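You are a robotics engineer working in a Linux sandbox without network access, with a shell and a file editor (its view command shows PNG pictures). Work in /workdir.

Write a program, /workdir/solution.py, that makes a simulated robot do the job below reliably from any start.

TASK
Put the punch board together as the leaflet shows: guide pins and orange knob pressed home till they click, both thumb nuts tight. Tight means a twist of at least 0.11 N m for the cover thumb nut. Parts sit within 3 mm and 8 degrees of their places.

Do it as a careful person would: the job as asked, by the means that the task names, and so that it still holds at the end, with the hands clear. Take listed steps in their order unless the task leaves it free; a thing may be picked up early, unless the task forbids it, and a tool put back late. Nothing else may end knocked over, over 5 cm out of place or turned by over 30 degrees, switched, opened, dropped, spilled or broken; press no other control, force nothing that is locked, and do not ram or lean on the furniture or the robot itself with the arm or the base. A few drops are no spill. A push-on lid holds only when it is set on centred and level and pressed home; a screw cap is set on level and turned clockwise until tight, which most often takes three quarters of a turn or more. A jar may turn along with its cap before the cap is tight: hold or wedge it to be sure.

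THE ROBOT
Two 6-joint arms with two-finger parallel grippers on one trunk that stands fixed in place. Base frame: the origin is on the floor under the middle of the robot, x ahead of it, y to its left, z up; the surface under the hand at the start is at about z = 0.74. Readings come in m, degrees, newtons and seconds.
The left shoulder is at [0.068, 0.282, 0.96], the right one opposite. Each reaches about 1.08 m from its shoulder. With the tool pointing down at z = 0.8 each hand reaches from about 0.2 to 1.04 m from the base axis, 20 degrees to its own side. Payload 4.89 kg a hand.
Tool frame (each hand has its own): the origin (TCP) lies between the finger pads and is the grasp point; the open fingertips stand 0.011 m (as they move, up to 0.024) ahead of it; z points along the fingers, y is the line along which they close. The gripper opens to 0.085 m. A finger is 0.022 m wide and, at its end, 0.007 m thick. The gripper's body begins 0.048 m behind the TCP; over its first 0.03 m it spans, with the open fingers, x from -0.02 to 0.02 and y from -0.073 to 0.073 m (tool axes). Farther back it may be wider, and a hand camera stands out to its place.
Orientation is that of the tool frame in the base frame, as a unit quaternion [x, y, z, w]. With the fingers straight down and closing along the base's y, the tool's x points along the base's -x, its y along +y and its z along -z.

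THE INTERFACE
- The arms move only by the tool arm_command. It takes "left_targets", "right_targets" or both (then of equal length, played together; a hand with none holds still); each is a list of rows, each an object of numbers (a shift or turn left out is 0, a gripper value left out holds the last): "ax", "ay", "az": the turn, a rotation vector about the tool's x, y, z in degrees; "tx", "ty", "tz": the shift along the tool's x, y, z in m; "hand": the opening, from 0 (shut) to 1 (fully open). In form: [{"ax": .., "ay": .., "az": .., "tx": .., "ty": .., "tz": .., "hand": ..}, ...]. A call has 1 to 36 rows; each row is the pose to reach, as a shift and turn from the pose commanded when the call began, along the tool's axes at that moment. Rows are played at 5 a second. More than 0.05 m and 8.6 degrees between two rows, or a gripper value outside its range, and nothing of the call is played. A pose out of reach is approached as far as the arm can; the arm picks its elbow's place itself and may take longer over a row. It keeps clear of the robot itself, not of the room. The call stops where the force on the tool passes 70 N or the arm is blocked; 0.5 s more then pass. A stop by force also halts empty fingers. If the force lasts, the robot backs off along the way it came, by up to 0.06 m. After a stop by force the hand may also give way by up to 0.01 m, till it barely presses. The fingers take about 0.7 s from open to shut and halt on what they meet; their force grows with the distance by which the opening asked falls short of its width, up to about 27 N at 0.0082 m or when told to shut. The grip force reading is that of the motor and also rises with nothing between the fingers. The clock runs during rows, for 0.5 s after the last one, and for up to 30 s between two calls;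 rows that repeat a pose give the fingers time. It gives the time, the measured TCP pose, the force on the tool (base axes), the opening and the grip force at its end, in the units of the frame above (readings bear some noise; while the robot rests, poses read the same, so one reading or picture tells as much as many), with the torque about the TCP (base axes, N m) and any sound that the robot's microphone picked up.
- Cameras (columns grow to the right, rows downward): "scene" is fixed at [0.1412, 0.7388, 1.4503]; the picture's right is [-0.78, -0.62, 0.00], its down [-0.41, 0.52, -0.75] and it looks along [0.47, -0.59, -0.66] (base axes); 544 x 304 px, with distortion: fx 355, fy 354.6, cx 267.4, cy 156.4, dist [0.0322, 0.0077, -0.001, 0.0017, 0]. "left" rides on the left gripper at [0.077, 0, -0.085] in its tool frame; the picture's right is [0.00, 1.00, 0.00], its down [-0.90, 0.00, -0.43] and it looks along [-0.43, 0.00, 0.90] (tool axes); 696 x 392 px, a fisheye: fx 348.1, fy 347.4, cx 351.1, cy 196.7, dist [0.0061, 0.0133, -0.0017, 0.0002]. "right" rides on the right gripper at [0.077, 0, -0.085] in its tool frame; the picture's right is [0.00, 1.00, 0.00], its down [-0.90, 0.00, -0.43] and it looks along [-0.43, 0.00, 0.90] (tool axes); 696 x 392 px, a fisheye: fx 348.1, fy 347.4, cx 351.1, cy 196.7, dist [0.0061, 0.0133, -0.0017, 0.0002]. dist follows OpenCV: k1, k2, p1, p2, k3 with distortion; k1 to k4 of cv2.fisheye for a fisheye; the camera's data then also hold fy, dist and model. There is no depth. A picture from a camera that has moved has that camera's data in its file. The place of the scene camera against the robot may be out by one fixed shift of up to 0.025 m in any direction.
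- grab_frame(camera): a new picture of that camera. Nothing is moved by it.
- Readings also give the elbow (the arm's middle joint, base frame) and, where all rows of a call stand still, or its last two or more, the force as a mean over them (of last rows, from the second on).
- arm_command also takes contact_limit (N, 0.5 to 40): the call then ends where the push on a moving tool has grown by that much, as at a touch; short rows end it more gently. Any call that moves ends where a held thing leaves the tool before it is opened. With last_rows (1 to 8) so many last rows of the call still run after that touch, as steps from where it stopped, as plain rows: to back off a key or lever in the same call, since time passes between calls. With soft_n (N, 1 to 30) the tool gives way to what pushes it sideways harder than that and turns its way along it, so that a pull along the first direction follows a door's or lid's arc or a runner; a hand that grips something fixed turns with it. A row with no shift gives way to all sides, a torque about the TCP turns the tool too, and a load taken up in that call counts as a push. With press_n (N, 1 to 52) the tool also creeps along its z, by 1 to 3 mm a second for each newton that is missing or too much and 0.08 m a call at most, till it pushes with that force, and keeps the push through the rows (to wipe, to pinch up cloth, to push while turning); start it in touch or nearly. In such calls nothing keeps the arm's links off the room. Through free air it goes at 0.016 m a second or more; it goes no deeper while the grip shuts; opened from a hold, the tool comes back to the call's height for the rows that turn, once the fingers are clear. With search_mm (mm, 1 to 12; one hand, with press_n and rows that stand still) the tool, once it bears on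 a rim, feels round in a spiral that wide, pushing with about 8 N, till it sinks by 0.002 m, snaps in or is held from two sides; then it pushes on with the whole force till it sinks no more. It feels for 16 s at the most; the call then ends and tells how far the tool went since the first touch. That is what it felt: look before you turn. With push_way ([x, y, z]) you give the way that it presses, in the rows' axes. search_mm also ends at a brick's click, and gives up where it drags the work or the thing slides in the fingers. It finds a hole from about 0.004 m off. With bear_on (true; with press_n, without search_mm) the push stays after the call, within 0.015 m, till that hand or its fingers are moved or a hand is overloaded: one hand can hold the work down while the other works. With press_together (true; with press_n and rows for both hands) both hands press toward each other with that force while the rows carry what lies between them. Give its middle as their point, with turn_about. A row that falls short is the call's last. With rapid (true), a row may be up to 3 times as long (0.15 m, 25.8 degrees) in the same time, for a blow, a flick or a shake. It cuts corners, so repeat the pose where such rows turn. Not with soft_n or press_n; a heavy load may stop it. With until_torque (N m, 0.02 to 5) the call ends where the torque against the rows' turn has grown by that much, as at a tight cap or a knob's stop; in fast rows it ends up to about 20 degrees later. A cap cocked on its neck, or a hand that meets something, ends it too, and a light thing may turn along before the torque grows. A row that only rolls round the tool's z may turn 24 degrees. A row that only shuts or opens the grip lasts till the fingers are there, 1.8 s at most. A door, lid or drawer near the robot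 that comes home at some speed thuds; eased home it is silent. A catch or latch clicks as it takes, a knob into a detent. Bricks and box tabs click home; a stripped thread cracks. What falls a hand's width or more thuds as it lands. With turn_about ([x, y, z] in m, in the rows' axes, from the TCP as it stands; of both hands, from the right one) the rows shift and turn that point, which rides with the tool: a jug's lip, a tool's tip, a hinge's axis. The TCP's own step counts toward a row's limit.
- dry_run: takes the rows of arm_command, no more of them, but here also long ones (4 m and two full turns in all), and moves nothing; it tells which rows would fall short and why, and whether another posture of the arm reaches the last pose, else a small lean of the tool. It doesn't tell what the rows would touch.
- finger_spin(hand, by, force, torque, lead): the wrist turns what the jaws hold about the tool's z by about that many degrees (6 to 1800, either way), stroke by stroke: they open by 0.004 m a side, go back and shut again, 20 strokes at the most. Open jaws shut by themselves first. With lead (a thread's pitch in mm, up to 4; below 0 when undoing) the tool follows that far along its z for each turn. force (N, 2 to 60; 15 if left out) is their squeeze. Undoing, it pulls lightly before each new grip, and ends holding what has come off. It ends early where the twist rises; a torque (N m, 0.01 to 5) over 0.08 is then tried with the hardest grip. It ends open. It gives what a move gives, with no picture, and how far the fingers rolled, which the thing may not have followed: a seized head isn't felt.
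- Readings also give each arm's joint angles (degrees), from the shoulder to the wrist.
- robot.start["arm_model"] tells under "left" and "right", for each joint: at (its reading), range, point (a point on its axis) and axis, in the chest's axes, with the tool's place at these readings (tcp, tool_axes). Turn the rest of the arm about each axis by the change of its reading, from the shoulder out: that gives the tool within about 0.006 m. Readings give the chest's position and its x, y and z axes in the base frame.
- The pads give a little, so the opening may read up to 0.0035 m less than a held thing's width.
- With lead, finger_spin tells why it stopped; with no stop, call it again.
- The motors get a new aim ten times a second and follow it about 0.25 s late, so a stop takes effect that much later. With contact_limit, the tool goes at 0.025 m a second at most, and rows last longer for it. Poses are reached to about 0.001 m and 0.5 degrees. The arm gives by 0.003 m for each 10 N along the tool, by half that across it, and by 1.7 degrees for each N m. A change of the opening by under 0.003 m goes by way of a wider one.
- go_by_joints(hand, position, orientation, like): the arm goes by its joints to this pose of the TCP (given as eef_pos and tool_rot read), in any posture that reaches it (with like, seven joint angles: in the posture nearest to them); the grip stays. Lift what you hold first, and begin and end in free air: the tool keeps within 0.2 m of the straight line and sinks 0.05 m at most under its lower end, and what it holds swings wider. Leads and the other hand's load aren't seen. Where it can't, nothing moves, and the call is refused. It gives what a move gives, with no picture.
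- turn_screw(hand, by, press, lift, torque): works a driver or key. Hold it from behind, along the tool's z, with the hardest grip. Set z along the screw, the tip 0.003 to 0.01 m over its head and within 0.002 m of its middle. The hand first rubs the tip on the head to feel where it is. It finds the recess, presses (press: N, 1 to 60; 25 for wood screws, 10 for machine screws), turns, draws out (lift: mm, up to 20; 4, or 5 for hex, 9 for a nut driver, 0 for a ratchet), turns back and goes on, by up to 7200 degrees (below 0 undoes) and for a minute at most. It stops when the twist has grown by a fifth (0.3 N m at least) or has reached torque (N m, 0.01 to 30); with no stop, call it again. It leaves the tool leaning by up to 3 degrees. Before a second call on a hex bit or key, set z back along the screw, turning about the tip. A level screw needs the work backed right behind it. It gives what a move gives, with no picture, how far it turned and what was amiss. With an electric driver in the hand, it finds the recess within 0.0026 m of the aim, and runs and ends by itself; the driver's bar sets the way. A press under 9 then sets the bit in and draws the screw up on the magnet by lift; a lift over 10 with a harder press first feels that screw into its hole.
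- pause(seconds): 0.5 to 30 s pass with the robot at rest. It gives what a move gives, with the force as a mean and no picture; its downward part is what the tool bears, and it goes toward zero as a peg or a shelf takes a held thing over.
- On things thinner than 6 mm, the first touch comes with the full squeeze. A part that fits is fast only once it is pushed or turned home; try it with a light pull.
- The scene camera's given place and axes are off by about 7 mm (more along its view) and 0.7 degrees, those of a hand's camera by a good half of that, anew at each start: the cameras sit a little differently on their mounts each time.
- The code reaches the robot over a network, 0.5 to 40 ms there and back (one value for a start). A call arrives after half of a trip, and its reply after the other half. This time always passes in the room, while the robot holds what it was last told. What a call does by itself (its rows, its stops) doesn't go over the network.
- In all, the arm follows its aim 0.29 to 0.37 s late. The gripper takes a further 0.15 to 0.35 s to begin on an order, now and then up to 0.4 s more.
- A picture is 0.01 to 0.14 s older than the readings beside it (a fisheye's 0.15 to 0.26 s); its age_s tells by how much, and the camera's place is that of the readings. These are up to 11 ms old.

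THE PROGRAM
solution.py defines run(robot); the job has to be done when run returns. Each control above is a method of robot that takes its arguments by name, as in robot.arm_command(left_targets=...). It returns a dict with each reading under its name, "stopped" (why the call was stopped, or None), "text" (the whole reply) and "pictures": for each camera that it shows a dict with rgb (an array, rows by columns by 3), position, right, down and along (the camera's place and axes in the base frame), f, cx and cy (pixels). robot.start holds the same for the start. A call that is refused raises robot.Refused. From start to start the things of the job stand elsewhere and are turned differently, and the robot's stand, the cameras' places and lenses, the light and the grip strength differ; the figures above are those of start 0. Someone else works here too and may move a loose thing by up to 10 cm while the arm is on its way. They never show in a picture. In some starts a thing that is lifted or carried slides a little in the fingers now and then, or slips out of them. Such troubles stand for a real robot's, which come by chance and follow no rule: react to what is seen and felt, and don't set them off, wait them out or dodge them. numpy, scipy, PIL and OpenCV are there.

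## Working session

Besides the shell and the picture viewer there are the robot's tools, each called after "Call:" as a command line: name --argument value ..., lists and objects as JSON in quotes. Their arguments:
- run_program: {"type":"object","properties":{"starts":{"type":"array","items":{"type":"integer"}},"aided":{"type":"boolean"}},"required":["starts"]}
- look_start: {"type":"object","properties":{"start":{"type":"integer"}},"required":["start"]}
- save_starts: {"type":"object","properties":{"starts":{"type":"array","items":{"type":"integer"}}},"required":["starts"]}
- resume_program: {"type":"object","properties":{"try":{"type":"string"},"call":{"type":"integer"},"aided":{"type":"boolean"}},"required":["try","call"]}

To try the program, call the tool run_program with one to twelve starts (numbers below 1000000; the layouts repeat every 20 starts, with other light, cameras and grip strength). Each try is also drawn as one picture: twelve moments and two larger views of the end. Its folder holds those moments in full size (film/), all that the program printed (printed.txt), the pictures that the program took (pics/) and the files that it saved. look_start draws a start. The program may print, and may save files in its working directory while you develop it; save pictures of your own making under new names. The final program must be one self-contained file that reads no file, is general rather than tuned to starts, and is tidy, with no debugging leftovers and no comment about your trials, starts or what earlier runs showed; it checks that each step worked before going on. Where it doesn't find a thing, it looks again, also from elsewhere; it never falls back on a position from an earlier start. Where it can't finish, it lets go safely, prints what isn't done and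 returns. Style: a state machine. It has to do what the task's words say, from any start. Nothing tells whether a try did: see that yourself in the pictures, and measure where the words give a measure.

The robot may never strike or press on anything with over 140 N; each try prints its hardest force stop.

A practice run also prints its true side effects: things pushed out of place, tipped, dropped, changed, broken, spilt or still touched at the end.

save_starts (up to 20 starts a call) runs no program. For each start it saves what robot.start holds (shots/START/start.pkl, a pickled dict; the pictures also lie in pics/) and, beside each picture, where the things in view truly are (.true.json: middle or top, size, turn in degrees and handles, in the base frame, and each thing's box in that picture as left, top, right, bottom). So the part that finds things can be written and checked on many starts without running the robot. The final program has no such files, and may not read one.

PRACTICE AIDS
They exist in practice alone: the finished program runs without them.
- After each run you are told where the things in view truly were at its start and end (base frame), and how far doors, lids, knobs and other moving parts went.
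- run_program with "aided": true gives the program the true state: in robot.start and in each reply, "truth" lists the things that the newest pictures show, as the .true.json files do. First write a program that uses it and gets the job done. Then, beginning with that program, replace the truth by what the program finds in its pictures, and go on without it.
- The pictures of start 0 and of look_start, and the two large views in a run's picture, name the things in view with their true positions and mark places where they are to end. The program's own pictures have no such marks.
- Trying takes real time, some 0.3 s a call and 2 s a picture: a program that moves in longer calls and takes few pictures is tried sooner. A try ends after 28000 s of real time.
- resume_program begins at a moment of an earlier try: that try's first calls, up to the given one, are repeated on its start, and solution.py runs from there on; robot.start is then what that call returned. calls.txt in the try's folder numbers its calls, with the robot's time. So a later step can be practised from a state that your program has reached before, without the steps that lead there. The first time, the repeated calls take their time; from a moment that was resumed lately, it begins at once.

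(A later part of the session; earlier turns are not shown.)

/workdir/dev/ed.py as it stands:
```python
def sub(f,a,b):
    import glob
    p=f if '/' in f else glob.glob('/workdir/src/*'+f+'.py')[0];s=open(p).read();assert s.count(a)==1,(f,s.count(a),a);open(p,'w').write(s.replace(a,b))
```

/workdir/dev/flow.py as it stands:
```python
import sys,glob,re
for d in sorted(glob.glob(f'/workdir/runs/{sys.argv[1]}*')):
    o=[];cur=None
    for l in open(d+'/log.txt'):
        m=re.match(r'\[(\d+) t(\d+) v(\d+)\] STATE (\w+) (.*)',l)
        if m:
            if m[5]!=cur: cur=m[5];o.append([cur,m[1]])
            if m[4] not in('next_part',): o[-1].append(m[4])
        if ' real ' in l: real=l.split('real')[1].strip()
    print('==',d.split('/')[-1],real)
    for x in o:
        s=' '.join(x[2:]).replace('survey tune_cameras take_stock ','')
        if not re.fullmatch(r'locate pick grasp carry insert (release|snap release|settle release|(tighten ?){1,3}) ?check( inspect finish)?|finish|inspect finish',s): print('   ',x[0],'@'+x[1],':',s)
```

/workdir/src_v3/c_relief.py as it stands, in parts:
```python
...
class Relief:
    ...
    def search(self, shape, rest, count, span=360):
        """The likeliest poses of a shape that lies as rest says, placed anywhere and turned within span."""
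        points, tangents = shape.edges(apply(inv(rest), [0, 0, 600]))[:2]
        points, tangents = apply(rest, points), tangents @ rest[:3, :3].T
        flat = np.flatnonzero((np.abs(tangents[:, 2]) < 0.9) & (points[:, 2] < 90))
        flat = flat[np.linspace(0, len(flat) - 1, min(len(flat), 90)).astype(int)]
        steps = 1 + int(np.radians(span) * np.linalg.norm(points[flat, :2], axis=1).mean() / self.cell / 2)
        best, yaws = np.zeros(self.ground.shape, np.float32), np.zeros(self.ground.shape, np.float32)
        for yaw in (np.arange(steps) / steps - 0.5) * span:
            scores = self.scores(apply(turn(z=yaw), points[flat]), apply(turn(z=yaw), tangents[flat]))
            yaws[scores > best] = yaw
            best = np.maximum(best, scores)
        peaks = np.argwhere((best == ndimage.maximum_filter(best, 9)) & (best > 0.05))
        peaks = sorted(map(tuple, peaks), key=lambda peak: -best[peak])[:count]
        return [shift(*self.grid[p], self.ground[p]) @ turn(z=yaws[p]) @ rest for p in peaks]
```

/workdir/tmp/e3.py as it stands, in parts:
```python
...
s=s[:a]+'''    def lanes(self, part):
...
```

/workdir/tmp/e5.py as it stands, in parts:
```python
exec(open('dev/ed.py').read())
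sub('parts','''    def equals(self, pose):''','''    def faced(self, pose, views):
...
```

Call:
run_program --starts '[100,101,102,103,104,105,106,107,108,109]' --aided true

```text
start 100: the program crashed; ended at 1586 s after 632 calls; force stops 0; side effects: none; picture: runs/017_start100/film.png
truly, at the start (base frame, m): punch board base middle [0.68, -0.031, 0.772], turned -90.0 degrees; die block middle [0.663, 0.213, 0.753], turned 142.0 degrees; coil spring middle [0.606, 0.328, 0.753], turned -4.0 degrees; inch fence middle [0.539, 0.469, 0.745], turned -62.0 degrees; coil spring middle [0.705, 0.454, 0.747], turned -80.0 degrees; centimetre fence middle [0.499, 0.14, 0.749], turned 158.0 degrees; notch punch middle [0.573, -0.215, 0.764], turned 139.0 degrees; head cover middle [0.774, -0.239, 0.761], turned -144.0 degrees; brown scoring stylus middle [0.73, -0.43, 0.8], turned -90.0 degrees; guide pin middle [0.556, 0.354, 0.765], turned -85.0 degrees; guide pin middle [0.56, 0.304, 0.765], turned -85.0 degrees; cover thumb nut middle [0.865, -0.394, 0.747], turned -51.0 degrees; cover thumb nut middle [0.735, -0.341, 0.753], turned -86.0 degrees; orange push knob middle [0.495, -0.138, 0.753], turned -40.0 degrees; second punch parts board middle [0.645, -0.335, 0.754], turned -90.0 degrees; first punch parts board middle [0.634, 0.265, 0.749], turned -85.0 degrees
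truly, at the end (base frame, m): punch board base middle [0.679, -0.03, 0.772], turned -90.0 degrees; die block middle [0.724, -0.031, 0.752], turned -90.0 degrees; inch fence middle [0.734, 0.048, 0.755], turned -90.0 degrees; centimetre fence middle [0.734, -0.108, 0.755], turned -90.0 degrees; head cover middle [0.723, -0.029, 0.777], turned -90.0 degrees; brown scoring stylus middle [0.865, -0.257, 0.746], turned 168.0 degrees; cover thumb nut middle [0.734, 0.02, 0.801], turned -130.0 degrees; cover thumb nut middle [0.734, -0.08, 0.801], turned -100.0 degrees; orange push knob middle [0.718, -0.03, 0.796], turned -23.0 degrees; punch board leaflet middle [0.981, -0.037, 0.873], turned -88.0 degrees; second punch parts board middle [0.645, -0.335, 0.754], turned -90.0 degrees; first punch parts board middle [0.634, 0.265, 0.749], turned -85.0 degrees
The die block slipped out of the hand.
The notch punch slipped out of the hand.
The inch fence slipped out of the hand.
The head cover slipped out of the hand.
The left thumb nut slipped out of the hand.
The orange knob slipped out of the hand.
The stylus slipped out of the hand.
solution.py:598: RuntimeWarning: Mean of empty slice.
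  steps = 1 + int(np.radians(span) * np.linalg.norm(points[flat, :2], axis=1).mean() / self.cell / 2)
  ret = ret.dtype.type(ret / rcount)
Traceback (most recent call last):
  File "solution.py", line 1905, in run
    state = job.enter(state)
  File "solution.py", line 1438, in enter
    return state()
  File "solution.py", line 1569, in search
    self.find_parts([part], self.views, self.last_seen[:2] - 200, self.last_seen[:2] + 200, 0.7)
    ~~~~~~~~~~~~~~~^^^^^^^^^^^^^^^^^^^^^^^^^^^^^^^^^^^^^^^^^^^^^^^^^^^^^^^^^^^^^^^^^^^^^^^^^^^^^
  File "solution.py", line 1215, in find_parts
    part.pose = self.find_lying(part, views, relief, enough, part.leaning * (part is parts[0]))
                ~~~~~~~~~~~~~~~^^^^^^^^^^^^^^^^^^^^^^^^^^^^^^^^^^^^^^^^^^^^^^^^^^^^^^^^^^^^^^^^
  File "solution.py", line 1191, in find_lying
    guesses = relief.search(part.shape, part.resting(rest), 60, span)
  File "solution.py", line 598, in search
    steps = 1 + int(np.radians(span) * np.linalg.norm(points[flat, :2], axis=1).mean() / self.cell / 2)
                ~~~^^^^^^^^^^^^^^^^^^^^^^^^^^^^^^^^^^^^^^^^^^^^^^^^^^^^^^^^^^^^^^^^^^^^^^^^^^^^^^^^^^^^
ValueError: cannot convert float NaN to integer

start 101: the program crashed; ended at 2022 s after 844 calls; force stops 0; side effects: none; picture: runs/017_start101/film.png
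truly, at the start (base frame, m): punch board base middle [0.771, -0.028, 0.772], turned -74.0 degrees; die block middle [0.986, 0.003, 0.747], turned -89.0 degrees; coil spring middle [0.65, 0.435, 0.747], turned -110.0 degrees; inch fence middle [0.628, 0.206, 0.745], turned 92.0 degrees; coil spring middle [0.927, 0.094, 0.747], turned 4.0 degrees; centimetre fence middle [0.81, 0.411, 0.75], turned 18.0 degrees; notch punch middle [0.641, -0.249, 0.751], turned 88.0 degrees; head cover middle [0.841, -0.294, 0.763], turned 142.0 degrees; brown scoring stylus middle [0.88, -0.43, 0.8], turned -90.0 degrees; guide pin middle [0.725, 0.37, 0.765], turned -90.0 degrees; guide pin middle [0.725, 0.32, 0.765], turned -90.0 degrees; cover thumb nut middle [0.632, -0.355, 0.747], turned 22.0 degrees; cover thumb nut middle [0.634, -0.45, 0.747], turned -131.0 degrees; orange push knob middle [0.684, -0.337, 0.759], turned -74.0 degrees; first punch parts board middle [0.795, 0.275, 0.749], turned -90.0 degrees; second punch parts board middle [0.795, -0.335, 0.754], turned -90.0 degrees
truly, at the end (base frame, m): punch board base middle [0.77, -0.028, 0.772], turned -74.0 degrees; die block middle [0.812, -0.016, 0.752], turned -74.0 degrees; inch fence middle [0.801, 0.063, 0.755], turned -74.0 degrees; centimetre fence middle [0.845, -0.088, 0.755], turned -74.0 degrees; notch punch middle [0.814, -0.015, 0.773], turned -74.0 degrees; head cover middle [0.812, -0.015, 0.777], turned -74.0 degrees; brown scoring stylus middle [0.927, -0.188, 0.746], turned -148.0 degrees; guide pin middle [0.826, -0.026, 0.769], turned 21.0 degrees; guide pin middle [0.819, -0.001, 0.769], turned -130.0 degrees; cover thumb nut middle [0.837, -0.061, 0.801], turned 45.0 degrees;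 cover thumb nut middle [0.809, 0.035, 0.801], turned -125.0 degrees; orange push knob middle [0.807, -0.017, 0.796], turned -83.0 degrees; punch board leaflet middle [1.129, -0.043, 0.873], turned -90.0 degrees; second punch parts board middle [0.795, -0.334, 0.754], turned -90.0 degrees
The right guide pin slipped out of the hand.
solution.py:1923: UserWarning: Gimbal lock detected. Setting third angle to zero since it is not possible to uniquely determine all angles.
  s='[%d t%.0f v%d] '%(_ST['n'],_ST['t'],len(_VIEWS))+' '.join(ps(x) if getattr(x,'shape',0)==(4,4) else '%.2f'%x if isinstance(x,(float,np.floating)) else str(x) for x in a)
The left spring slipped out of the hand.
The right spring slipped out of the hand.
The right spring slipped out of the hand.
The notch punch slipped out of the hand.
The inch fence slipped out of the hand.
The centimetre fence slipped out of the hand.
The head cover slipped out of the hand.
The left thumb nut slipped out of the hand.
The right thumb nut slipped out of the hand.
The orange knob slipped out of the hand.
The stylus slipped out of the hand.
solution.py:598: RuntimeWarning: Mean of empty slice.
  steps = 1 + int(np.radians(span) * np.linalg.norm(points[flat, :2], axis=1).mean() / self.cell / 2)
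  ret = ret.dtype.type(ret / rcount)
Traceback (most recent call last):
  File "solution.py", line 1905, in run
    state = job.enter(state)
  File "solution.py", line 1438, in enter
    return state()
  File "solution.py", line 1569, in search
    self.find_parts([part], self.views, self.last_seen[:2] - 200, self.last_seen[:2] + 200, 0.7)
    ~~~~~~~~~~~~~~~^^^^^^^^^^^^^^^^^^^^^^^^^^^^^^^^^^^^^^^^^^^^^^^^^^^^^^^^^^^^^^^^^^^^^^^^^^^^^
  File "solution.py", line 1215, in find_parts
    part.pose = self.find_lying(part, views, relief, enough, part.leaning * (part is parts[0]))
                ~~~~~~~~~~~~~~~^^^^^^^^^^^^^^^^^^^^^^^^^^^^^^^^^^^^^^^^^^^^^^^^^^^^^^^^^^^^^^^^
  File "solution.py", line 1191, in find_lying
    guesses = relief.search(part.shape, part.resting(rest), 60, span)
  File "solution.py", line 598, in search
    steps = 1 + int(np.radians(span) * np.linalg.norm(points[flat, :2], axis=1).mean() / self.cell / 2)
                ~~~^^^^^^^^^^^^^^^^^^^^^^^^^^^^^^^^^^^^^^^^^^^^^^^^^^^^^^^^^^^^^^^^^^^^^^^^^^^^^^^^^^^^
ValueError: cannot convert float NaN to integer

start 102: the program crashed; ended at 428 s after 221 calls; force stops 0; side effects: none; picture: runs/017_start102/film.png
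truly, at the start (base frame, m): punch board base middle [0.725, 0.015, 0.772], turned 95.0 degrees; die block middle [0.532, 0.414, 0.747], turned -2.0 degrees; coil spring middle [0.65, 0.32, 0.753], turned -131.0 degrees; inch fence middle [0.844, 0.439, 0.749], turned 152.0 degrees; coil spring middle [0.692, 0.217, 0.753], turned 37.0 degrees; centimetre fence middle [0.87, 0.312, 0.745], turned 99.0 degrees; notch punch middle [0.828, -0.475, 0.751], turned 156.0 degrees; head cover middle [0.795, -0.215, 0.761], turned -80.0 degrees; brown scoring stylus middle [0.763, -0.369, 0.8], turned -90.0 degrees; guide pin middle [0.625, 0.42, 0.765], turned -90.0 degrees; guide pin middle [0.625, 0.37, 0.765], turned -90.0 degrees; cover thumb nut middle [0.59, -0.417, 0.751], turned 173.0 degrees; cover thumb nut middle [0.653, -0.475, 0.747], turned 86.0 degrees; orange push knob middle [0.532, -0.086, 0.753], turned -174.0 degrees; second punch parts board middle [0.678, -0.274, 0.754], turned -90.0 degrees; first punch parts board middle [0.695, 0.325, 0.749], turned -90.0 degrees
truly, at the end (base frame, m): punch board base middle [0.725, 0.015, 0.772], turned 95.0 degrees; die block middle [0.681, 0.011, 0.752], turned 95.0 degrees; coil spring middle [0.65, 0.32, 0.753], turned -131.0 degrees; inch fence middle [0.844, 0.439, 0.749], turned 152.0 degrees; coil spring middle [0.692, 0.217, 0.753], turned 37.0 degrees; centimetre fence middle [0.87, 0.312, 0.745], turned 99.0 degrees; notch punch middle [0.828, -0.475, 0.751], turned 156.0 degrees; head cover middle [0.795, -0.215, 0.761], turned -80.0 degrees; brown scoring stylus middle [0.763, -0.369, 0.8], turned -90.0 degrees; guide pin middle [0.625, 0.42, 0.765], turned -90.0 degrees; guide pin middle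 [0.733, 0.112, 0.753], turned 22.0 degrees; cover thumb nut middle [0.59, -0.417, 0.751], turned 173.0 degrees; cover thumb nut middle [0.653, -0.475, 0.747], turned 86.0 degrees; orange push knob middle [0.532, -0.086, 0.753], turned -174.0 degrees; punch board leaflet middle [1.011, 0.005, 0.873], turned -96.0 degrees; second punch parts board middle [0.678, -0.274, 0.754], turned -90.0 degrees
The die block slipped out of the hand.
The left guide pin slipped out of the hand.
The left guide pin slipped out of the hand.
solution.py:598: RuntimeWarning: Mean of empty slice.
  steps = 1 + int(np.radians(span) * np.linalg.norm(points[flat, :2], axis=1).mean() / self.cell / 2)
  ret = ret.dtype.type(ret / rcount)
Traceback (most recent call last):
  File "solution.py", line 1905, in run
    state = job.enter(state)
  File "solution.py", line 1438, in enter
    return state()
  File "solution.py", line 1556, in take_stock
    self.find_parts([part for part in self.parts if not part.done], self.views)
    ~~~~~~~~~~~~~~~^^^^^^^^^^^^^^^^^^^^^^^^^^^^^^^^^^^^^^^^^^^^^^^^^^^^^^^^^^^^
  File "solution.py", line 1215, in find_parts
    part.pose = self.find_lying(part, views, relief, enough, part.leaning * (part is parts[0]))
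                ~~~~~~~~~~~~~~~^^^^^^^^^^^^^^^^^^^^^^^^^^^^^^^^^^^^^^^^^^^^^^^^^^^^^^^^^^^^^^^^
  File "solution.py", line 1191, in find_lying
    guesses = relief.search(part.shape, part.resting(rest), 60, span)
  File "solution.py", line 598, in search
    steps = 1 + int(np.radians(span) * np.linalg.norm(points[flat, :2], axis=1).mean() / self.cell / 2)
                ~~~^^^^^^^^^^^^^^^^^^^^^^^^^^^^^^^^^^^^^^^^^^^^^^^^^^^^^^^^^^^^^^^^^^^^^^^^^^^^^^^^^^^^
ValueError: cannot convert float NaN to integer

start 103: the program crashed; ended at 1529 s after 612 calls; force stops 0; side effects: none; picture: runs/017_start103/film.png
truly, at the start (base frame, m): punch board base middle [0.775, 0.12, 0.772], turned -90.0 degrees; die block middle [0.621, 0.303, 0.753], turned -79.0 degrees; coil spring middle [0.673, 0.275, 0.747], turned -54.0 degrees; inch fence middle [0.698, 0.424, 0.751], turned -11.0 degrees; coil spring middle [0.626, 0.233, 0.747], turned 14.0 degrees; centimetre fence middle [0.795, 0.314, 0.751], turned 53.0 degrees; notch punch middle [0.643, -0.365, 0.751], turned 39.0 degrees; head cover middle [0.852, -0.129, 0.761], turned -145.0 degrees; brown scoring stylus middle [0.82, -0.261, 0.8], turned -88.0 degrees; guide pin middle [0.675, 0.52, 0.765], turned -90.0 degrees; guide pin middle [0.675, 0.47, 0.765], turned -90.0 degrees; cover thumb nut middle [0.987, -0.16, 0.747], turned 120.0 degrees; cover thumb nut middle [0.615, -0.118, 0.753], turned 74.0 degrees; orange push knob middle [0.92, -0.26, 0.753], turned -85.0 degrees; first punch parts board middle [0.745, 0.425, 0.749], turned -90.0 degrees; second punch parts board middle [0.732, -0.169, 0.754], turned -88.0 degrees
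truly, at the end (base frame, m): punch board base middle [0.775, 0.121, 0.772], turned -90.0 degrees; die block middle [0.819, 0.121, 0.752], turned -90.0 degrees; inch fence middle [0.83, 0.199, 0.755], turned -90.0 degrees; centimetre fence middle [0.831, 0.042, 0.755], turned -90.0 degrees; notch punch middle [0.821, 0.121, 0.773], turned -90.0 degrees; head cover middle [0.819, 0.121, 0.777], turned -90.0 degrees; brown scoring stylus middle [0.909, -0.157, 0.746], turned -34.0 degrees; cover thumb nut middle [0.83, 0.171, 0.801], turned 145.0 degrees; cover thumb nut middle [0.83, 0.071, 0.801], turned 134.0 degrees; orange push knob middle [0.813, 0.121, 0.796], turned -95.0 degrees; second punch parts board middle [0.732, -0.169, 0.754], turned -88.0 degrees; punch board leaflet middle [1.08, 0.126, 0.873], turned -98.0 degrees; first punch parts board middle [0.745, 0.425, 0.749], turned -90.0 degrees
The die block slipped out of the hand.
The right guide pin slipped out of the hand.
The centimetre fence slipped out of the hand.
The head cover slipped out of the hand.
The left thumb nut slipped out of the hand.
The stylus slipped out of the hand.
solution.py:598: RuntimeWarning: Mean of empty slice.
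  steps = 1 + int(np.radians(span) * np.linalg.norm(points[flat, :2], axis=1).mean() / self.cell / 2)
  ret = ret.dtype.type(ret / rcount)
Traceback (most recent call last):
  File "solution.py", line 1905, in run
    state = job.enter(state)
  File "solution.py", line 1438, in enter
    return state()
  File "solution.py", line 1569, in search
    self.find_parts([part], self.views, self.last_seen[:2] - 200, self.last_seen[:2] + 200, 0.7)
    ~~~~~~~~~~~~~~~^^^^^^^^^^^^^^^^^^^^^^^^^^^^^^^^^^^^^^^^^^^^^^^^^^^^^^^^^^^^^^^^^^^^^^^^^^^^^
  File "solution.py", line 1215, in find_parts
    part.pose = self.find_lying(part, views, relief, enough, part.leaning * (part is parts[0]))
                ~~~~~~~~~~~~~~~^^^^^^^^^^^^^^^^^^^^^^^^^^^^^^^^^^^^^^^^^^^^^^^^^^^^^^^^^^^^^^^^
  File "solution.py", line 1191, in find_lying
    guesses = relief.search(part.shape, part.resting(rest), 60, span)
  File "solution.py", line 598, in search
    steps = 1 + int(np.radians(span) * np.linalg.norm(points[flat, :2], axis=1).mean() / self.cell / 2)
                ~~~^^^^^^^^^^^^^^^^^^^^^^^^^^^^^^^^^^^^^^^^^^^^^^^^^^^^^^^^^^^^^^^^^^^^^^^^^^^^^^^^^^^^
ValueError: cannot convert float NaN to integer

start 104: the program ran to its end; ended at 1204 s after 569 calls; force stops 0; side effects: none; picture: runs/017_start104/film.png
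truly, at the start (base frame, m): punch board base middle [0.79, -0.046, 0.772], turned -86.0 degrees; die block middle [0.611, 0.409, 0.751], turned -169.0 degrees; coil spring middle [0.717, 0.313, 0.753], turned 136.0 degrees; inch fence middle [0.789, 0.121, 0.745], turned 2.0 degrees; coil spring middle [0.621, -0.094, 0.747], turned 42.0 degrees; centimetre fence middle [0.845, 0.22, 0.751], turned -20.0 degrees; notch punch middle [0.89, -0.284, 0.751], turned 116.0 degrees; head cover middle [0.673, -0.339, 0.763], turned -2.0 degrees; brown scoring stylus middle [0.817, -0.431, 0.8], turned -91.0 degrees; guide pin middle [0.676, 0.374, 0.765], turned -88.0 degrees; guide pin middle [0.677, 0.324, 0.765], turned -88.0 degrees; cover thumb nut middle [0.575, -0.318, 0.747], turned 162.0 degrees; cover thumb nut middle [0.795, -0.25, 0.753], turned 13.0 degrees; orange push knob middle [0.939, -0.361, 0.753], turned -109.0 degrees; first punch parts board middle [0.749, 0.281, 0.749], turned -88.0 degrees; second punch parts board middle [0.733, -0.335, 0.754], turned -91.0 degrees
truly, at the end (base frame, m): punch board base middle [0.79, -0.045, 0.772], turned -86.0 degrees; die block middle [0.833, -0.042, 0.752], turned -86.0 degrees; coil spring middle [0.717, 0.314, 0.753], turned 136.0 degrees; inch fence middle [0.789, 0.121, 0.745], turned 2.0 degrees; coil spring middle [0.621, -0.094, 0.747], turned 42.0 degrees; centimetre fence middle [0.845, 0.22, 0.751], turned -20.0 degrees; notch punch middle [0.89, -0.284, 0.751], turned 116.0 degrees; head cover middle [0.673, -0.339, 0.763], turned -2.0 degrees; brown scoring stylus middle [0.817, -0.431, 0.8], turned -91.0 degrees; guide pin middle [0.843, -0.028, 0.769], turned -172.0 degrees; guide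 pin middle [0.688, 0.231, 0.749], turned -173.0 degrees; cover thumb nut middle [0.575, -0.318, 0.747], turned 162.0 degrees; cover thumb nut middle [0.795, -0.25, 0.753], turned 13.0 degrees; orange push knob middle [0.939, -0.361, 0.753], turned -109.0 degrees; second punch parts board middle [0.733, -0.335, 0.754], turned -91.0 degrees; first punch parts board middle [0.749, 0.282, 0.749], turned -89.0 degrees
The die block slipped out of the hand.
The left guide pin slipped out of the hand.
Not done: right guide pin, left spring, right spring, notch punch, inch fence, centimetre fence, head cover, left thumb nut, right thumb nut, orange knob, stylus (right guide pin: 'shove' didn't lead on).

start 105: the program ran to its end; ended at 1713 s after 679 calls; force stops 0; side effects: none; picture: runs/017_start105/film.png
truly, at the start (base frame, m): punch board base middle [0.667, 0.072, 0.772], turned -17.0 degrees; die block middle [0.67, 0.487, 0.753], turned -165.0 degrees; coil spring middle [0.551, 0.26, 0.747], turned 126.0 degrees; inch fence middle [0.521, 0.353, 0.745], turned 69.0 degrees; coil spring middle [0.865, 0.346, 0.747], turned 47.0 degrees; centimetre fence middle [0.856, 0.255, 0.745], turned -97.0 degrees; notch punch middle [0.75, -0.422, 0.751], turned 90.0 degrees; head cover middle [0.864, -0.236, 0.76], turned 158.0 degrees; brown scoring stylus middle [0.78, -0.33, 0.8], turned -90.0 degrees; guide pin middle [0.625, 0.47, 0.765], turned -90.0 degrees; guide pin middle [0.625, 0.42, 0.765], turned -90.0 degrees; cover thumb nut middle [0.838, -0.103, 0.747], turned 1.0 degrees; cover thumb nut middle [0.712, -0.35, 0.753], turned 1.0 degrees; orange push knob middle [0.529, -0.105, 0.753], turned 47.0 degrees; second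 punch parts board middle [0.695, -0.235, 0.754], turned -90.0 degrees; first punch parts board middle [0.695, 0.375, 0.749], turned -90.0 degrees
truly, at the end (base frame, m): punch board base middle [0.667, 0.073, 0.772], turned -16.0 degrees; die block middle [0.68, 0.115, 0.752], turned -16.0 degrees; inch fence middle [0.608, 0.148, 0.755], turned -16.0 degrees; centimetre fence middle [0.758, 0.103, 0.755], turned -17.0 degrees; head cover middle [0.679, 0.115, 0.777], turned -16.0 degrees; brown scoring stylus middle [0.798, 0.122, 0.804], turned -57.0 degrees; cover thumb nut middle [0.634, 0.14, 0.801], turned -57.0 degrees; cover thumb nut middle [0.73, 0.111, 0.801], turned 67.0 degrees; orange push knob middle [0.677, 0.108, 0.796], turned 46.0 degrees; first punch parts board middle [0.695, 0.375, 0.749], turned -90.0 degrees; second punch parts board middle [0.695, -0.235, 0.754], turned -90.0 degrees
The die block slipped out of the hand.
The left guide pin slipped out of the hand.
The centimetre fence slipped out of the hand.
The left thumb nut slipped out of the hand.
The right thumb nut slipped out of the hand.
The punch board is put together.

start 106: the program ran to its end; ended at 1585 s after 765 calls; force stops 0; side effects: none; picture: runs/017_start106/film.png
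truly, at the start (base frame, m): punch board base middle [0.772, 0.066, 0.772], turned 109.0 degrees; die block middle [0.618, 0.4, 0.747], turned -129.0 degrees; coil spring middle [0.795, 0.449, 0.753], turned 73.0 degrees; inch fence middle [0.656, 0.515, 0.745], turned 8.0 degrees; coil spring middle [0.874, 0.552, 0.747], turned 84.0 degrees; centimetre fence middle [0.845, 0.341, 0.751], turned 92.0 degrees; notch punch middle [0.934, -0.008, 0.751], turned 48.0 degrees; head cover middle [0.896, -0.138, 0.761], turned 174.0 degrees; brown scoring stylus middle [0.88, -0.33, 0.8], turned -90.0 degrees; guide pin middle [0.733, 0.468, 0.765], turned -91.0 degrees; guide pin middle [0.731, 0.418, 0.765], turned -91.0 degrees; cover thumb nut middle [0.804, -0.125, 0.753], turned 75.0 degrees; cover thumb nut middle [0.932, -0.279, 0.747], turned -119.0 degrees; orange push knob middle [0.765, -0.424, 0.753], turned -140.0 degrees; first punch parts board middle [0.8, 0.371, 0.749], turned -91.0 degrees; second punch parts board middle [0.795, -0.235, 0.754], turned -90.0 degrees
truly, at the end (base frame, m): punch board base middle [0.772, 0.066, 0.772], turned 109.0 degrees; die block middle [0.73, 0.052, 0.752], turned 109.0 degrees; coil spring middle [0.717, 0.06, 0.767], turned -50.0 degrees; inch fence middle [0.656, 0.515, 0.745], turned 8.0 degrees; coil spring middle [0.726, 0.037, 0.767], turned 24.0 degrees; centimetre fence middle [0.845, 0.341, 0.751], turned 92.0 degrees; notch punch middle [0.73, 0.051, 0.772], turned 109.0 degrees; head cover middle [0.896, -0.138, 0.761], turned 174.0 degrees; brown scoring stylus middle [0.88, -0.33, 0.8], turned -90.0 degrees; guide pin middle [0.717, 0.061, 0.769], turned 34.0 degrees; guide pin middle [0.725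, 0.036, 0.769], turned 34.0 degrees; cover thumb nut middle [0.804, -0.125, 0.753], turned 75.0 degrees; cover thumb nut middle [0.932, -0.279, 0.747], turned -119.0 degrees; orange push knob middle [0.765, -0.424, 0.753], turned -140.0 degrees
The left guide pin slipped out of the hand.
The right guide pin slipped out of the hand.
The left spring slipped out of the hand.
The right spring slipped out of the hand.
The notch punch slipped out of the hand.
Not done: notch punch, inch fence, centimetre fence, head cover, left thumb nut, right thumb nut, orange knob, stylus (notch punch: 'search' didn't lead on).

start 107: the program crashed; ended at 1709 s after 666 calls; force stops 0; side effects: none; picture: runs/017_start107/film.png
truly, at the start (base frame, m): punch board base middle [0.736, 0.038, 0.772], turned -85.0 degrees; die block middle [0.783, 0.544, 0.747], turned 90.0 degrees; coil spring middle [0.605, 0.026, 0.747], turned 127.0 degrees; inch fence middle [0.732, 0.349, 0.751], turned 127.0 degrees; coil spring middle [0.752, 0.443, 0.753], turned 59.0 degrees; centimetre fence middle [0.557, 0.252, 0.749], turned -129.0 degrees; notch punch middle [0.557, 0.081, 0.751], turned 165.0 degrees; head cover middle [0.71, -0.217, 0.763], turned -111.0 degrees; brown scoring stylus middle [0.769, -0.369, 0.8], turned -93.0 degrees; guide pin middle [0.625, 0.42, 0.765], turned -90.0 degrees; guide pin middle [0.625, 0.37, 0.765], turned -90.0 degrees; cover thumb nut middle [0.556, -0.087, 0.747], turned 176.0 degrees; cover thumb nut middle [0.565, -0.187, 0.75], turned 64.0 degrees; orange push knob middle [0.527, -0.369, 0.753], turned 175.0 degrees; first punch parts board middle [0.695, 0.325, 0.749], turned -90.0 degrees; second punch parts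 board middle [0.688, -0.27, 0.754], turned -93.0 degrees
truly, at the end (base frame, m): punch board base middle [0.735, 0.039, 0.772], turned -85.0 degrees; die block middle [0.779, 0.042, 0.752], turned -85.0 degrees; inch fence middle [0.783, 0.122, 0.755], turned -85.0 degrees; centimetre fence middle [0.797, -0.034, 0.755], turned -85.0 degrees; notch punch middle [0.781, 0.042, 0.773], turned -84.0 degrees; head cover middle [0.779, 0.042, 0.777], turned -85.0 degrees; brown scoring stylus middle [0.837, -0.199, 0.746], turned 173.0 degrees; guide pin middle [0.791, 0.03, 0.769], turned -171.0 degrees; cover thumb nut middle [0.785, 0.094, 0.801], turned 165.0 degrees; cover thumb nut middle [0.795, -0.006, 0.801], turned 65.0 degrees; orange push knob middle [0.773, 0.041, 0.796], turned -83.0 degrees; second punch parts board middle [0.688, -0.27, 0.754], turned -93.0 degrees; punch board leaflet middle [1.003, 0.017, 0.873], turned -95.0 degrees; first punch parts board middle [0.696, 0.325, 0.749], turned -90.0 degrees
The left guide pin slipped out of the hand.
The notch punch slipped out of the hand.
The centimetre fence slipped out of the hand.
The head cover slipped out of the hand.
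The right thumb nut slipped out of the hand.
The orange knob slipped out of the hand.
The stylus slipped out of the hand.
solution.py:598: RuntimeWarning: Mean of empty slice.
  steps = 1 + int(np.radians(span) * np.linalg.norm(points[flat, :2], axis=1).mean() / self.cell / 2)
  ret = ret.dtype.type(ret / rcount)
Traceback (most recent call last):
  File "solution.py", line 1905, in run
    state = job.enter(state)
  File "solution.py", line 1438, in enter
    return state()
  File "solution.py", line 1569, in search
    self.find_parts([part], self.views, self.last_seen[:2] - 200, self.last_seen[:2] + 200, 0.7)
    ~~~~~~~~~~~~~~~^^^^^^^^^^^^^^^^^^^^^^^^^^^^^^^^^^^^^^^^^^^^^^^^^^^^^^^^^^^^^^^^^^^^^^^^^^^^^
  File "solution.py", line 1215, in find_parts
    part.pose = self.find_lying(part, views, relief, enough, part.leaning * (part is parts[0]))
                ~~~~~~~~~~~~~~~^^^^^^^^^^^^^^^^^^^^^^^^^^^^^^^^^^^^^^^^^^^^^^^^^^^^^^^^^^^^^^^^
  File "solution.py", line 1191, in find_lying
    guesses = relief.search(part.shape, part.resting(rest), 60, span)
  File "solution.py", line 598, in search
    steps = 1 + int(np.radians(span) * np.linalg.norm(points[flat, :2], axis=1).mean() / self.cell / 2)
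                ~~~^^^^^^^^^^^^^^^^^^^^^^^^^^^^^^^^^^^^^^^^^^^^^^^^^^^^^^^^^^^^^^^^^^^^^^^^^^^^^^^^^^^^
ValueError: cannot convert float NaN to integer

start 108: the program ran to its end; ended at 1869 s after 755 calls; force stops 0; side effects: none; picture: runs/017_start108/film.png
truly, at the start (base frame, m): punch board base middle [0.775, 0.008, 0.772], turned 179.0 degrees; die block middle [0.682, 0.16, 0.747], turned 5.0 degrees; coil spring middle [0.643, 0.344, 0.747], turned -98.0 degrees; inch fence middle [0.947, 0.269, 0.749], turned -45.0 degrees; coil spring middle [0.786, 0.196, 0.746], turned -10.0 degrees; centimetre fence middle [0.808, 0.38, 0.751], turned -117.0 degrees; notch punch middle [0.616, -0.412, 0.751], turned 102.0 degrees; head cover middle [0.866, -0.19, 0.763], turned 41.0 degrees; brown scoring stylus middle [0.88, -0.38, 0.8], turned -90.0 degrees; guide pin middle [0.737, 0.434, 0.765], turned -91.0 degrees; guide pin middle [0.736, 0.384, 0.765], turned -91.0 degrees; cover thumb nut middle [0.944, -0.292, 0.747], turned 30.0 degrees; cover thumb nut middle [0.861, -0.472, 0.747], turned 116.0 degrees; orange push knob middle [0.874, -0.308, 0.759], turned -11.0 degrees; second punch parts board middle [0.795, -0.285, 0.754], turned -90.0 degrees; first punch parts board middle [0.806, 0.338, 0.749], turned -91.0 degrees
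truly, at the end (base frame, m): punch board base middle [0.775, 0.008, 0.772], turned 179.0 degrees; inch fence middle [0.852, -0.048, 0.755], turned 179.0 degrees; centimetre fence middle [0.696, -0.046, 0.755], turned 179.0 degrees; head cover middle [0.775, -0.036, 0.777], turned 179.0 degrees; brown scoring stylus middle [0.662, -0.073, 0.804], turned -63.0 degrees; cover thumb nut middle [0.824, -0.048, 0.801], turned -133.0 degrees; cover thumb nut middle [0.724, -0.046, 0.801], turned 69.0 degrees; orange push knob middle [0.774, -0.03, 0.796], turned 35.0 degrees
The die block slipped out of the hand.
The left spring slipped out of the hand.
The right spring slipped out of the hand.
The notch punch slipped out of the hand.
The centimetre fence slipped out of the hand.
The left thumb nut slipped out of the hand.
The left thumb nut slipped out of the hand.
The left thumb nut slipped out of the hand.
The punch board is put together.

start 109: the program ran to its end; ended at 1791 s after 730 calls; force stops 0; side effects: none; picture: runs/017_start109/film.png
truly, at the start (base frame, m): punch board base middle [0.74, -0.061, 0.772], turned -86.0 degrees; die block middle [0.538, -0.114, 0.747], turned -172.0 degrees; coil spring middle [0.523, 0.127, 0.747], turned 82.0 degrees; inch fence middle [0.748, 0.37, 0.75], turned -43.0 degrees; coil spring middle [0.646, 0.223, 0.753], turned -42.0 degrees; centimetre fence middle [0.556, 0.357, 0.75], turned -41.0 degrees; notch punch middle [0.963, -0.443, 0.751], turned -147.0 degrees; head cover middle [0.825, -0.3, 0.761], turned 8.0 degrees; brown scoring stylus middle [0.78, -0.48, 0.8], turned -90.0 degrees; guide pin middle [0.622, 0.327, 0.765], turned -89.0 degrees; guide pin middle [0.624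, 0.277, 0.765], turned -89.0 degrees; cover thumb nut middle [0.727, -0.481, 0.753], turned 2.0 degrees; cover thumb nut middle [0.588, -0.178, 0.747], turned -111.0 degrees; orange push knob middle [0.537, -0.593, 0.753], turned 88.0 degrees; first punch parts board middle [0.695, 0.234, 0.749], turned -89.0 degrees; second punch parts board middle [0.695, -0.385, 0.754], turned -90.0 degrees
truly, at the end (base frame, m): punch board base middle [0.74, -0.06, 0.772], turned -86.0 degrees; die block middle [0.784, -0.057, 0.752], turned -86.0 degrees; inch fence middle [0.789, 0.022, 0.755], turned -86.0 degrees; coil spring middle [0.795, -0.043, 0.767], turned 0.0 degrees; centimetre fence middle [0.8, -0.135, 0.755], turned -86.0 degrees; notch punch middle [0.786, -0.057, 0.773], turned -86.0 degrees; head cover middle [0.784, -0.057, 0.777], turned -85.0 degrees; brown scoring stylus middle [0.831, -0.165, 0.804], turned -66.0 degrees; guide pin middle [0.794, -0.043, 0.769], turned -173.0 degrees; cover thumb nut middle [0.791, -0.006, 0.801], turned -94.0 degrees; cover thumb nut middle [0.798, -0.106, 0.801], turned 174.0 degrees; orange push knob middle [0.778, -0.057, 0.796], turned 146.0 degrees; second punch parts board middle [0.695, -0.385, 0.754], turned -90.0 degrees; first punch parts board middle [0.695, 0.233, 0.749], turned -88.0 degrees
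The die block slipped out of the hand.
The left guide pin slipped out of the hand.
The right guide pin slipped out of the hand.
The left spring slipped out of the hand.
solution.py:1923: UserWarning: Gimbal lock detected. Setting third angle to zero since it is not possible to uniquely determine all angles.
  s='[%d t%.0f v%d] '%(_ST['n'],_ST['t'],len(_VIEWS))+' '.join(ps(x) if getattr(x,'shape',0)==(4,4) else '%.2f'%x if isinstance(x,(float,np.floating)) else str(x) for x in a)
The notch punch slipped out of the hand.
The inch fence slipped out of the hand.
The centimetre fence slipped out of the hand.
The left thumb nut slipped out of the hand.
The right thumb nut slipped out of the hand.
The punch board is put together.
```

```bash
cd /workdir && python3 - <<'E'
exec(open('dev/ed.py').read())
sub('relief','''        flat = flat[np.linspace(''','''        if not len(flat):
            return []
        flat = flat[np.linspace(''')
sub('dev/flow.py',"s=' '.join(x[2:]).replace('survey tune_cameras take_stock ','')","s=' '.join(x[2:]).replace('survey tune_cameras take_stock ','').replace('locate pick grasp carry recover search ','',1)")
sub('dev/flow.py',"print('   ',x[0],'@'+x[1],':',s)","print('   ',x[0],'@'+x[1],':',s.replace('locate pick grasp','LPG').replace('carry insert','CI').replace('release check','RC').replace('survey take_stock','SURVEY'))")
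E
python3 dev/flow.py 017 | cut -c1-420
```

```text
== 017_start100 2869.11 cpu 272.77
    right spring @206 : locate pick locate search LPG CI RC
    orange knob @540 : LPG carry recover check search LPG CI snap RC
    stylus @604 : LPG carry recover search
== 017_start101 3344.39 cpu 317.55
    right guide pin @125 : LPG lay_down LPG CI snap RC
    right spring @265 : LPG carry recover search LPG CI RC
    inch fence @411 : LPG carry recover check search LPG lay_down LPG CI RC search LPG CI RC
    stylus @817 : LPG carry recover search
== 017_start102 1214.52 cpu 180.12
    left guide pin @128 : LPG carry recover search SURVEY
== 017_start103 2817.39 cpu 231.27
    centimetre fence @313 : locate pick shove search LPG CI RC
    left thumb nut @450 : LPG lay_down LPG CI tighten tighten tighten check
    stylus @585 : LPG carry recover search
== 017_start104 2333.74 cpu 477.60
    left guide pin @130 : SURVEY LPG CI snap RC
    right guide pin @223 : locate pick shove locate pick shove locate search locate search LPG locate search SURVEY locate search SURVEY locate search SURVEY SURVEY locate search locate pick shove locate pick shove locate search locate pick shove locate pick shove locate search locate pick shove give_up finish
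== 017_start105 3070.97 cpu 289.13
    left guide pin @123 : LPG CI snap RC push check
    orange knob @538 : LPG CI snap RC search check search LPG CI snap RC
== 017_start106 2687.37 cpu 402.37
    left guide pin @96 : LPG CI snap RC push check
    right guide pin @182 : LPG lay_down LPG CI snap RC push check
    notch punch @401 : LPG locate search LPG CI RC search check search LPG CI RC search LPG CI RC search LPG CI RC search LPG CI RC search LPG CI RC search give_up finish
== 017_start107 3076.58 cpu 352.56
    right thumb nut @463 : locate SURVEY locate pick locate search LPG CI tighten tighten tighten check
    stylus @639 : LPG carry recover search
== 017_start108 3229.42 cpu 319.73
    left spring @180 : LPG lay_down LPG CI RC
    inch fence @375 : LPG lay_down LPG CI RC
    left thumb nut @501 : LPG carry recover search LPG carry recover search locate pick LPG lay_down LPG lay_down LPG CI tighten tighten tighten check
== 017_start109 3069.68 cpu 306.91
    left guide pin @128 : LPG carry recover check search LPG CI snap RC
    left spring @245 : LPG lay_down LPG CI RC
```

```bash
cd /workdir && awk '/STATE insert notch/{f=1} f{print; n++} n>26{exit}' runs/017_start106/log.txt | cut -c1-220; grep -h "seat notch" runs/01[567]*/log.txt | cut -c14-100 | head -40
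```

```text
[475 t970 v147] STATE insert notch punch
[477 t975 v147] home 14.65 [0.15 0.41] [-0.3 -0.6  0.8]
[478 t975 v148] slide False [ 0.32  0.24 -0.79] [ 0.1   0.41 -0.29] 0.70 w 44.20 expect [728.63  51.58 787.13] TRUE [728.  51. 787.] tilt 1 z [0.768, 0.805]
[479 t977 v148] again 14.35 [ 0.25 -0.79] [0.  0.1 1.7]
[480 t986 v148]    pressed 7 [722.3  52.2 799.3] [ 0.37 -0.44  5.07] False
[482 t988 v149] base (772.1 66.2 740.0 | 109.2 -0.0 0.0) 0.81
[484 t993 v149] searched 0.96 [ 0.48 -0.02] [-0.2  0.3  0.7]
[484 t993 v149] STATE release notch punch
[487 t998 v149] STATE check notch punch
[491 t1004 v151] base (772.2 66.2 740.0 | 109.1 -0.0 0.0) 0.87
[491 t1004 v151]    seat notch punch (-0.0 55.6 15.1 | -0.2 0.0 9.1) 0.74 [ 1.9  -1.25  8.31] False TRUE [730.  52. 772.] tilt 10 z [0.751, 0.793]
[495 t1012 v153] base (772.1 66.3 740.0 | 109.1 -0.0 0.0) 0.85
[495 t1012 v153]    seat notch punch (-0.2 55.7 15.3 | -0.3 0.5 9.3) 0.70 [ 1.84 -1.03  8.53] False TRUE [730.  52. 772.] tilt 10 z [0.751, 0.793]
[495 t1012 v153] STATE search notch punch
[507 t1027 v159] base (772.3 66.2 740.0 | 109.2 -0.0 0.0) 0.81
[507 t1027 v159]    rec notch punch (560.6 79.8 737.5 | -89.0 -14.5 -34.3) 0.37 [ 0.22  0.29 -0.29] 0.87 0 0
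[507 t1027 v159]    rec notch punch (561.4 64.6 738.9 | -88.3 -8.1 -33.6) 0.37 [ 0.22  0.28 -0.33] 1.00 0 0
[507 t1027 v159]    rec notch punch (568.2 105.9 770.8 | 90.9 10.3 90.9) 0.42 [ 0.03  0.05 -0.4 ] 1.00 0 0
[507 t1027 v159]    rec notch punch (606.0 73.6 770.0 | -88.3 -2.5 84.6) 0.36 [ 0.19  0.26 -0.42] 0.99 0 0
[507 t1027 v159]    rec notch punch (606.6 88.5 781.7 | -89.6 -7.1 86.9) 0.37 [ 0.19  0.26 -0.4 ] 1.00 0 0
[507 t1027 v159]    rec notch punch (606.5 49.8 764.8 | -90.3 -8.4 87.3) 0.42 [ 0.19  0.24 -0.51] 1.00 0 0
[507 t1027 v159]    rec notch punch (578.2 72.0 779.4 | 92.1 11.7 -172.3) 0.42 [ 0.23  0.28 -0.35] 0.99 0 0
[507 t1027 v159]    rec notch punch (607.7 121.5 791.0 | -91.6 2.1 87.7) 0.35 [ 0.17  0.24 -0.3 ] 0.88 0 0
[507 t1027 v159]    rec notch punch (568.1 103.2 767.0 | 88.5 0.8 92.7) 0.39 [ 0.03  0.05 -0.41] 0.99 0 0
[507 t1027 v159]    rec notch punch (573.2 48.7 783.0 | 90.1 21.5 174.9) 0.31 [ 0.23  0.28 -0.47] 1.00 0 0
[507 t1027 v159]    rec notch punch (567.5 40.1 751.4 | -90.0 -12.9 -92.8) 0.37 [ 0.03  0.04 -0.38] 0.98 0 0
[507 t1027 v159]    rec notch punch (594.9 19.7 756.0 | 89.1 -5.3 -125.0) 0.40 [ 0.24  0.28 -0.55] 1.00 0 0
]    seat notch punch (-0.1 55.3 14.9 | -0.6 -1.5 3.3) 0.73 [ 0.48 -0.04  3.63] False T
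]    seat notch punch (-2.6 55.8 14.5 | -0.5 1.9 1.6) 0.74 [ 2.09 -0.1   2.53] False TR
]    seat notch punch (-0.1 55.2 14.4 | -0.8 -1.3 1.8) 0.73 [ 0.54 -0.48  2.63] False T
]    seat notch punch (0.3 56.0 15.2 | -0.2 -0.6 2.8) 0.72 [0.74 0.4  2.89] False TRUE 
]    seat notch punch (-1.3 54.8 14.2 | 0.9 0.8 1.4) 0.42 [ 1.2  -0.38  1.78] False TRU
]    seat notch punch (-1.3 54.7 14.2 | 1.3 1.7 0.9) 0.43 [ 0.93 -0.39  2.27] False TRU
]    seat notch punch (1.5 55.9 11.4 | 0.2 -0.9 1.4) 0.46 [ 1.32 -3.21  1.65] False TRU
]    seat notch punch (0.4 55.2 13.4 | 0.3 -0.2 1.2) 0.42 [ 0.56 -1.22  1.26] False TRU
5]    seat notch punch (0.6 55.6 15.1 | -0.1 -0.3 2.2) 0.74 [0.59 0.34 2.2 ] False TRUE
]    seat notch punch (1.5 56.2 14.7 | -0.5 -1.4 2.6) 0.73 [ 0.49 -0.05  2.97] False TR
]    seat notch punch (0.9 55.8 14.6 | -0.1 0.7 1.6) 0.71 [ 0.78 -0.03  1.69] False TRU
]    seat notch punch (0.1 56.1 15.2 | -0.4 -0.7 2.8) 0.72 [0.58 0.34 2.93] False TRUE 
]    seat notch punch (0.6 56.3 14.9 | -0.5 -1.0 2.2) 0.72 [0.53 0.29 2.73] False TRUE 
]    seat notch punch (1.1 55.7 14.2 | -0.0 -0.1 1.1) 0.70 [ 0.35 -1.41  1.11] False TR
]    seat notch punch (-0.7 55.4 14.8 | -0.2 0.1 3.4) 0.69 [ 0.33 -0.7   2.37] False TR
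1]    seat notch punch (-0.9 55.6 15.2 | -0.8 -0.6 2.8) 0.72 [0.38 0.15 2.95] False TRU
]    seat notch punch (0.3 56.0 15.1 | -0.3 -0.7 1.8) 0.73 [ 0.25 -0.19  2.09] False TR
]    seat notch punch (-0.8 55.3 14.7 | 0.1 -0.1 3.0) 0.72 [ 0.37 -0.44  2.07] False TR
]    seat notch punch (0.2 56.5 15.0 | -0.8 -0.4 2.3) 0.72 [ 0.97 -0.33  1.94] False TR
]    seat notch punch (1.3 56.0 15.1 | -0.6 -1.5 1.1) 0.72 [0.44 0.53 1.92] False TRUE 
]    seat notch punch (0.5 55.7 14.6 | -0.3 0.9 2.2) 0.74 [ 0.64 -0.56  1.79] False TRU
9]    seat notch punch (0.3 55.8 15.1 | -0.2 -0.4 1.3) 0.64 [0.5  0.11 1.75] False TRUE
6]    seat notch punch (0.2 55.5 15.2 | 1.2 0.5 2.6) 0.71 [0.22 0.26 2.95] False TRUE [
]    seat notch punch (0.5 56.6 14.5 | -0.3 -0.6 1.0) 0.69 [0.56 0.11 1.62] False TRUE 
0]    seat notch punch (0.1 55.1 14.8 | -0.3 -0.2 1.4) 0.73 [ 0.8  -1.15  1.63] False T
51]    seat notch punch (-0.0 55.6 15.1 | -0.2 0.0 9.1) 0.74 [ 1.9  -1.25  8.31] False 
53]    seat notch punch (-0.2 55.7 15.3 | -0.3 0.5 9.3) 0.70 [ 1.84 -1.03  8.53] False 
61]    seat notch punch (0.2 55.4 15.4 | -0.1 -0.1 8.5) 0.69 [ 1.83 -0.77  7.7 ] False 
63]    seat notch punch (0.1 55.9 15.5 | -0.2 0.1 9.6) 0.70 [ 1.72 -0.86  8.76] False T
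80]    seat notch punch (0.4 56.2 16.4 | 0.1 -0.8 9.2) 0.73 [1.24 0.1  8.38] False TRUE
82]    seat notch punch (-0.1 56.1 16.2 | -0.1 0.0 9.2) 0.68 [ 1.38 -0.11  8.35] False 
99]    seat notch punch (0.1 55.6 15.5 | -0.1 0.2 8.7) 0.69 [ 1.76 -0.77  7.88] False T
01]    seat notch punch (-0.3 55.8 15.6 | -0.3 0.7 9.0) 0.69 [ 1.64 -0.69  8.2 ] False 
18]    seat notch punch (-0.1 55.7 15.6 | -0.5 1.1 9.1) 0.70 [ 1.71 -0.71  8.37] False 
20]    seat notch punch (-0.1 55.5 15.2 | -0.4 1.2 9.0) 0.71 [ 1.87 -1.08  8.27] False 
35]    seat notch punch (-0.5 55.6 14.9 | -0.2 0.0 8.1) 0.69 [ 1.78 -1.19  7.32] False 
37]    seat notch punch (-0.3 55.9 15.5 | -0.3 -0.3 9.2) 0.70 [ 1.73 -0.85  8.41] False
54]    seat notch punch (-0.1 56.0 15.4 | -0.2 -0.1 9.2) 0.75 [ 1.58 -0.91  8.4 ] False
56]    seat notch punch (-0.3 56.1 15.7 | -0.1 0.6 9.4) 0.71 [ 1.47 -0.63  8.61] False 
]    seat notch punch (1.3 55.7 14.9 | -0.0 -0.5 1.9) 0.64 [0.62 0.22 2.11] False TRUE 
```

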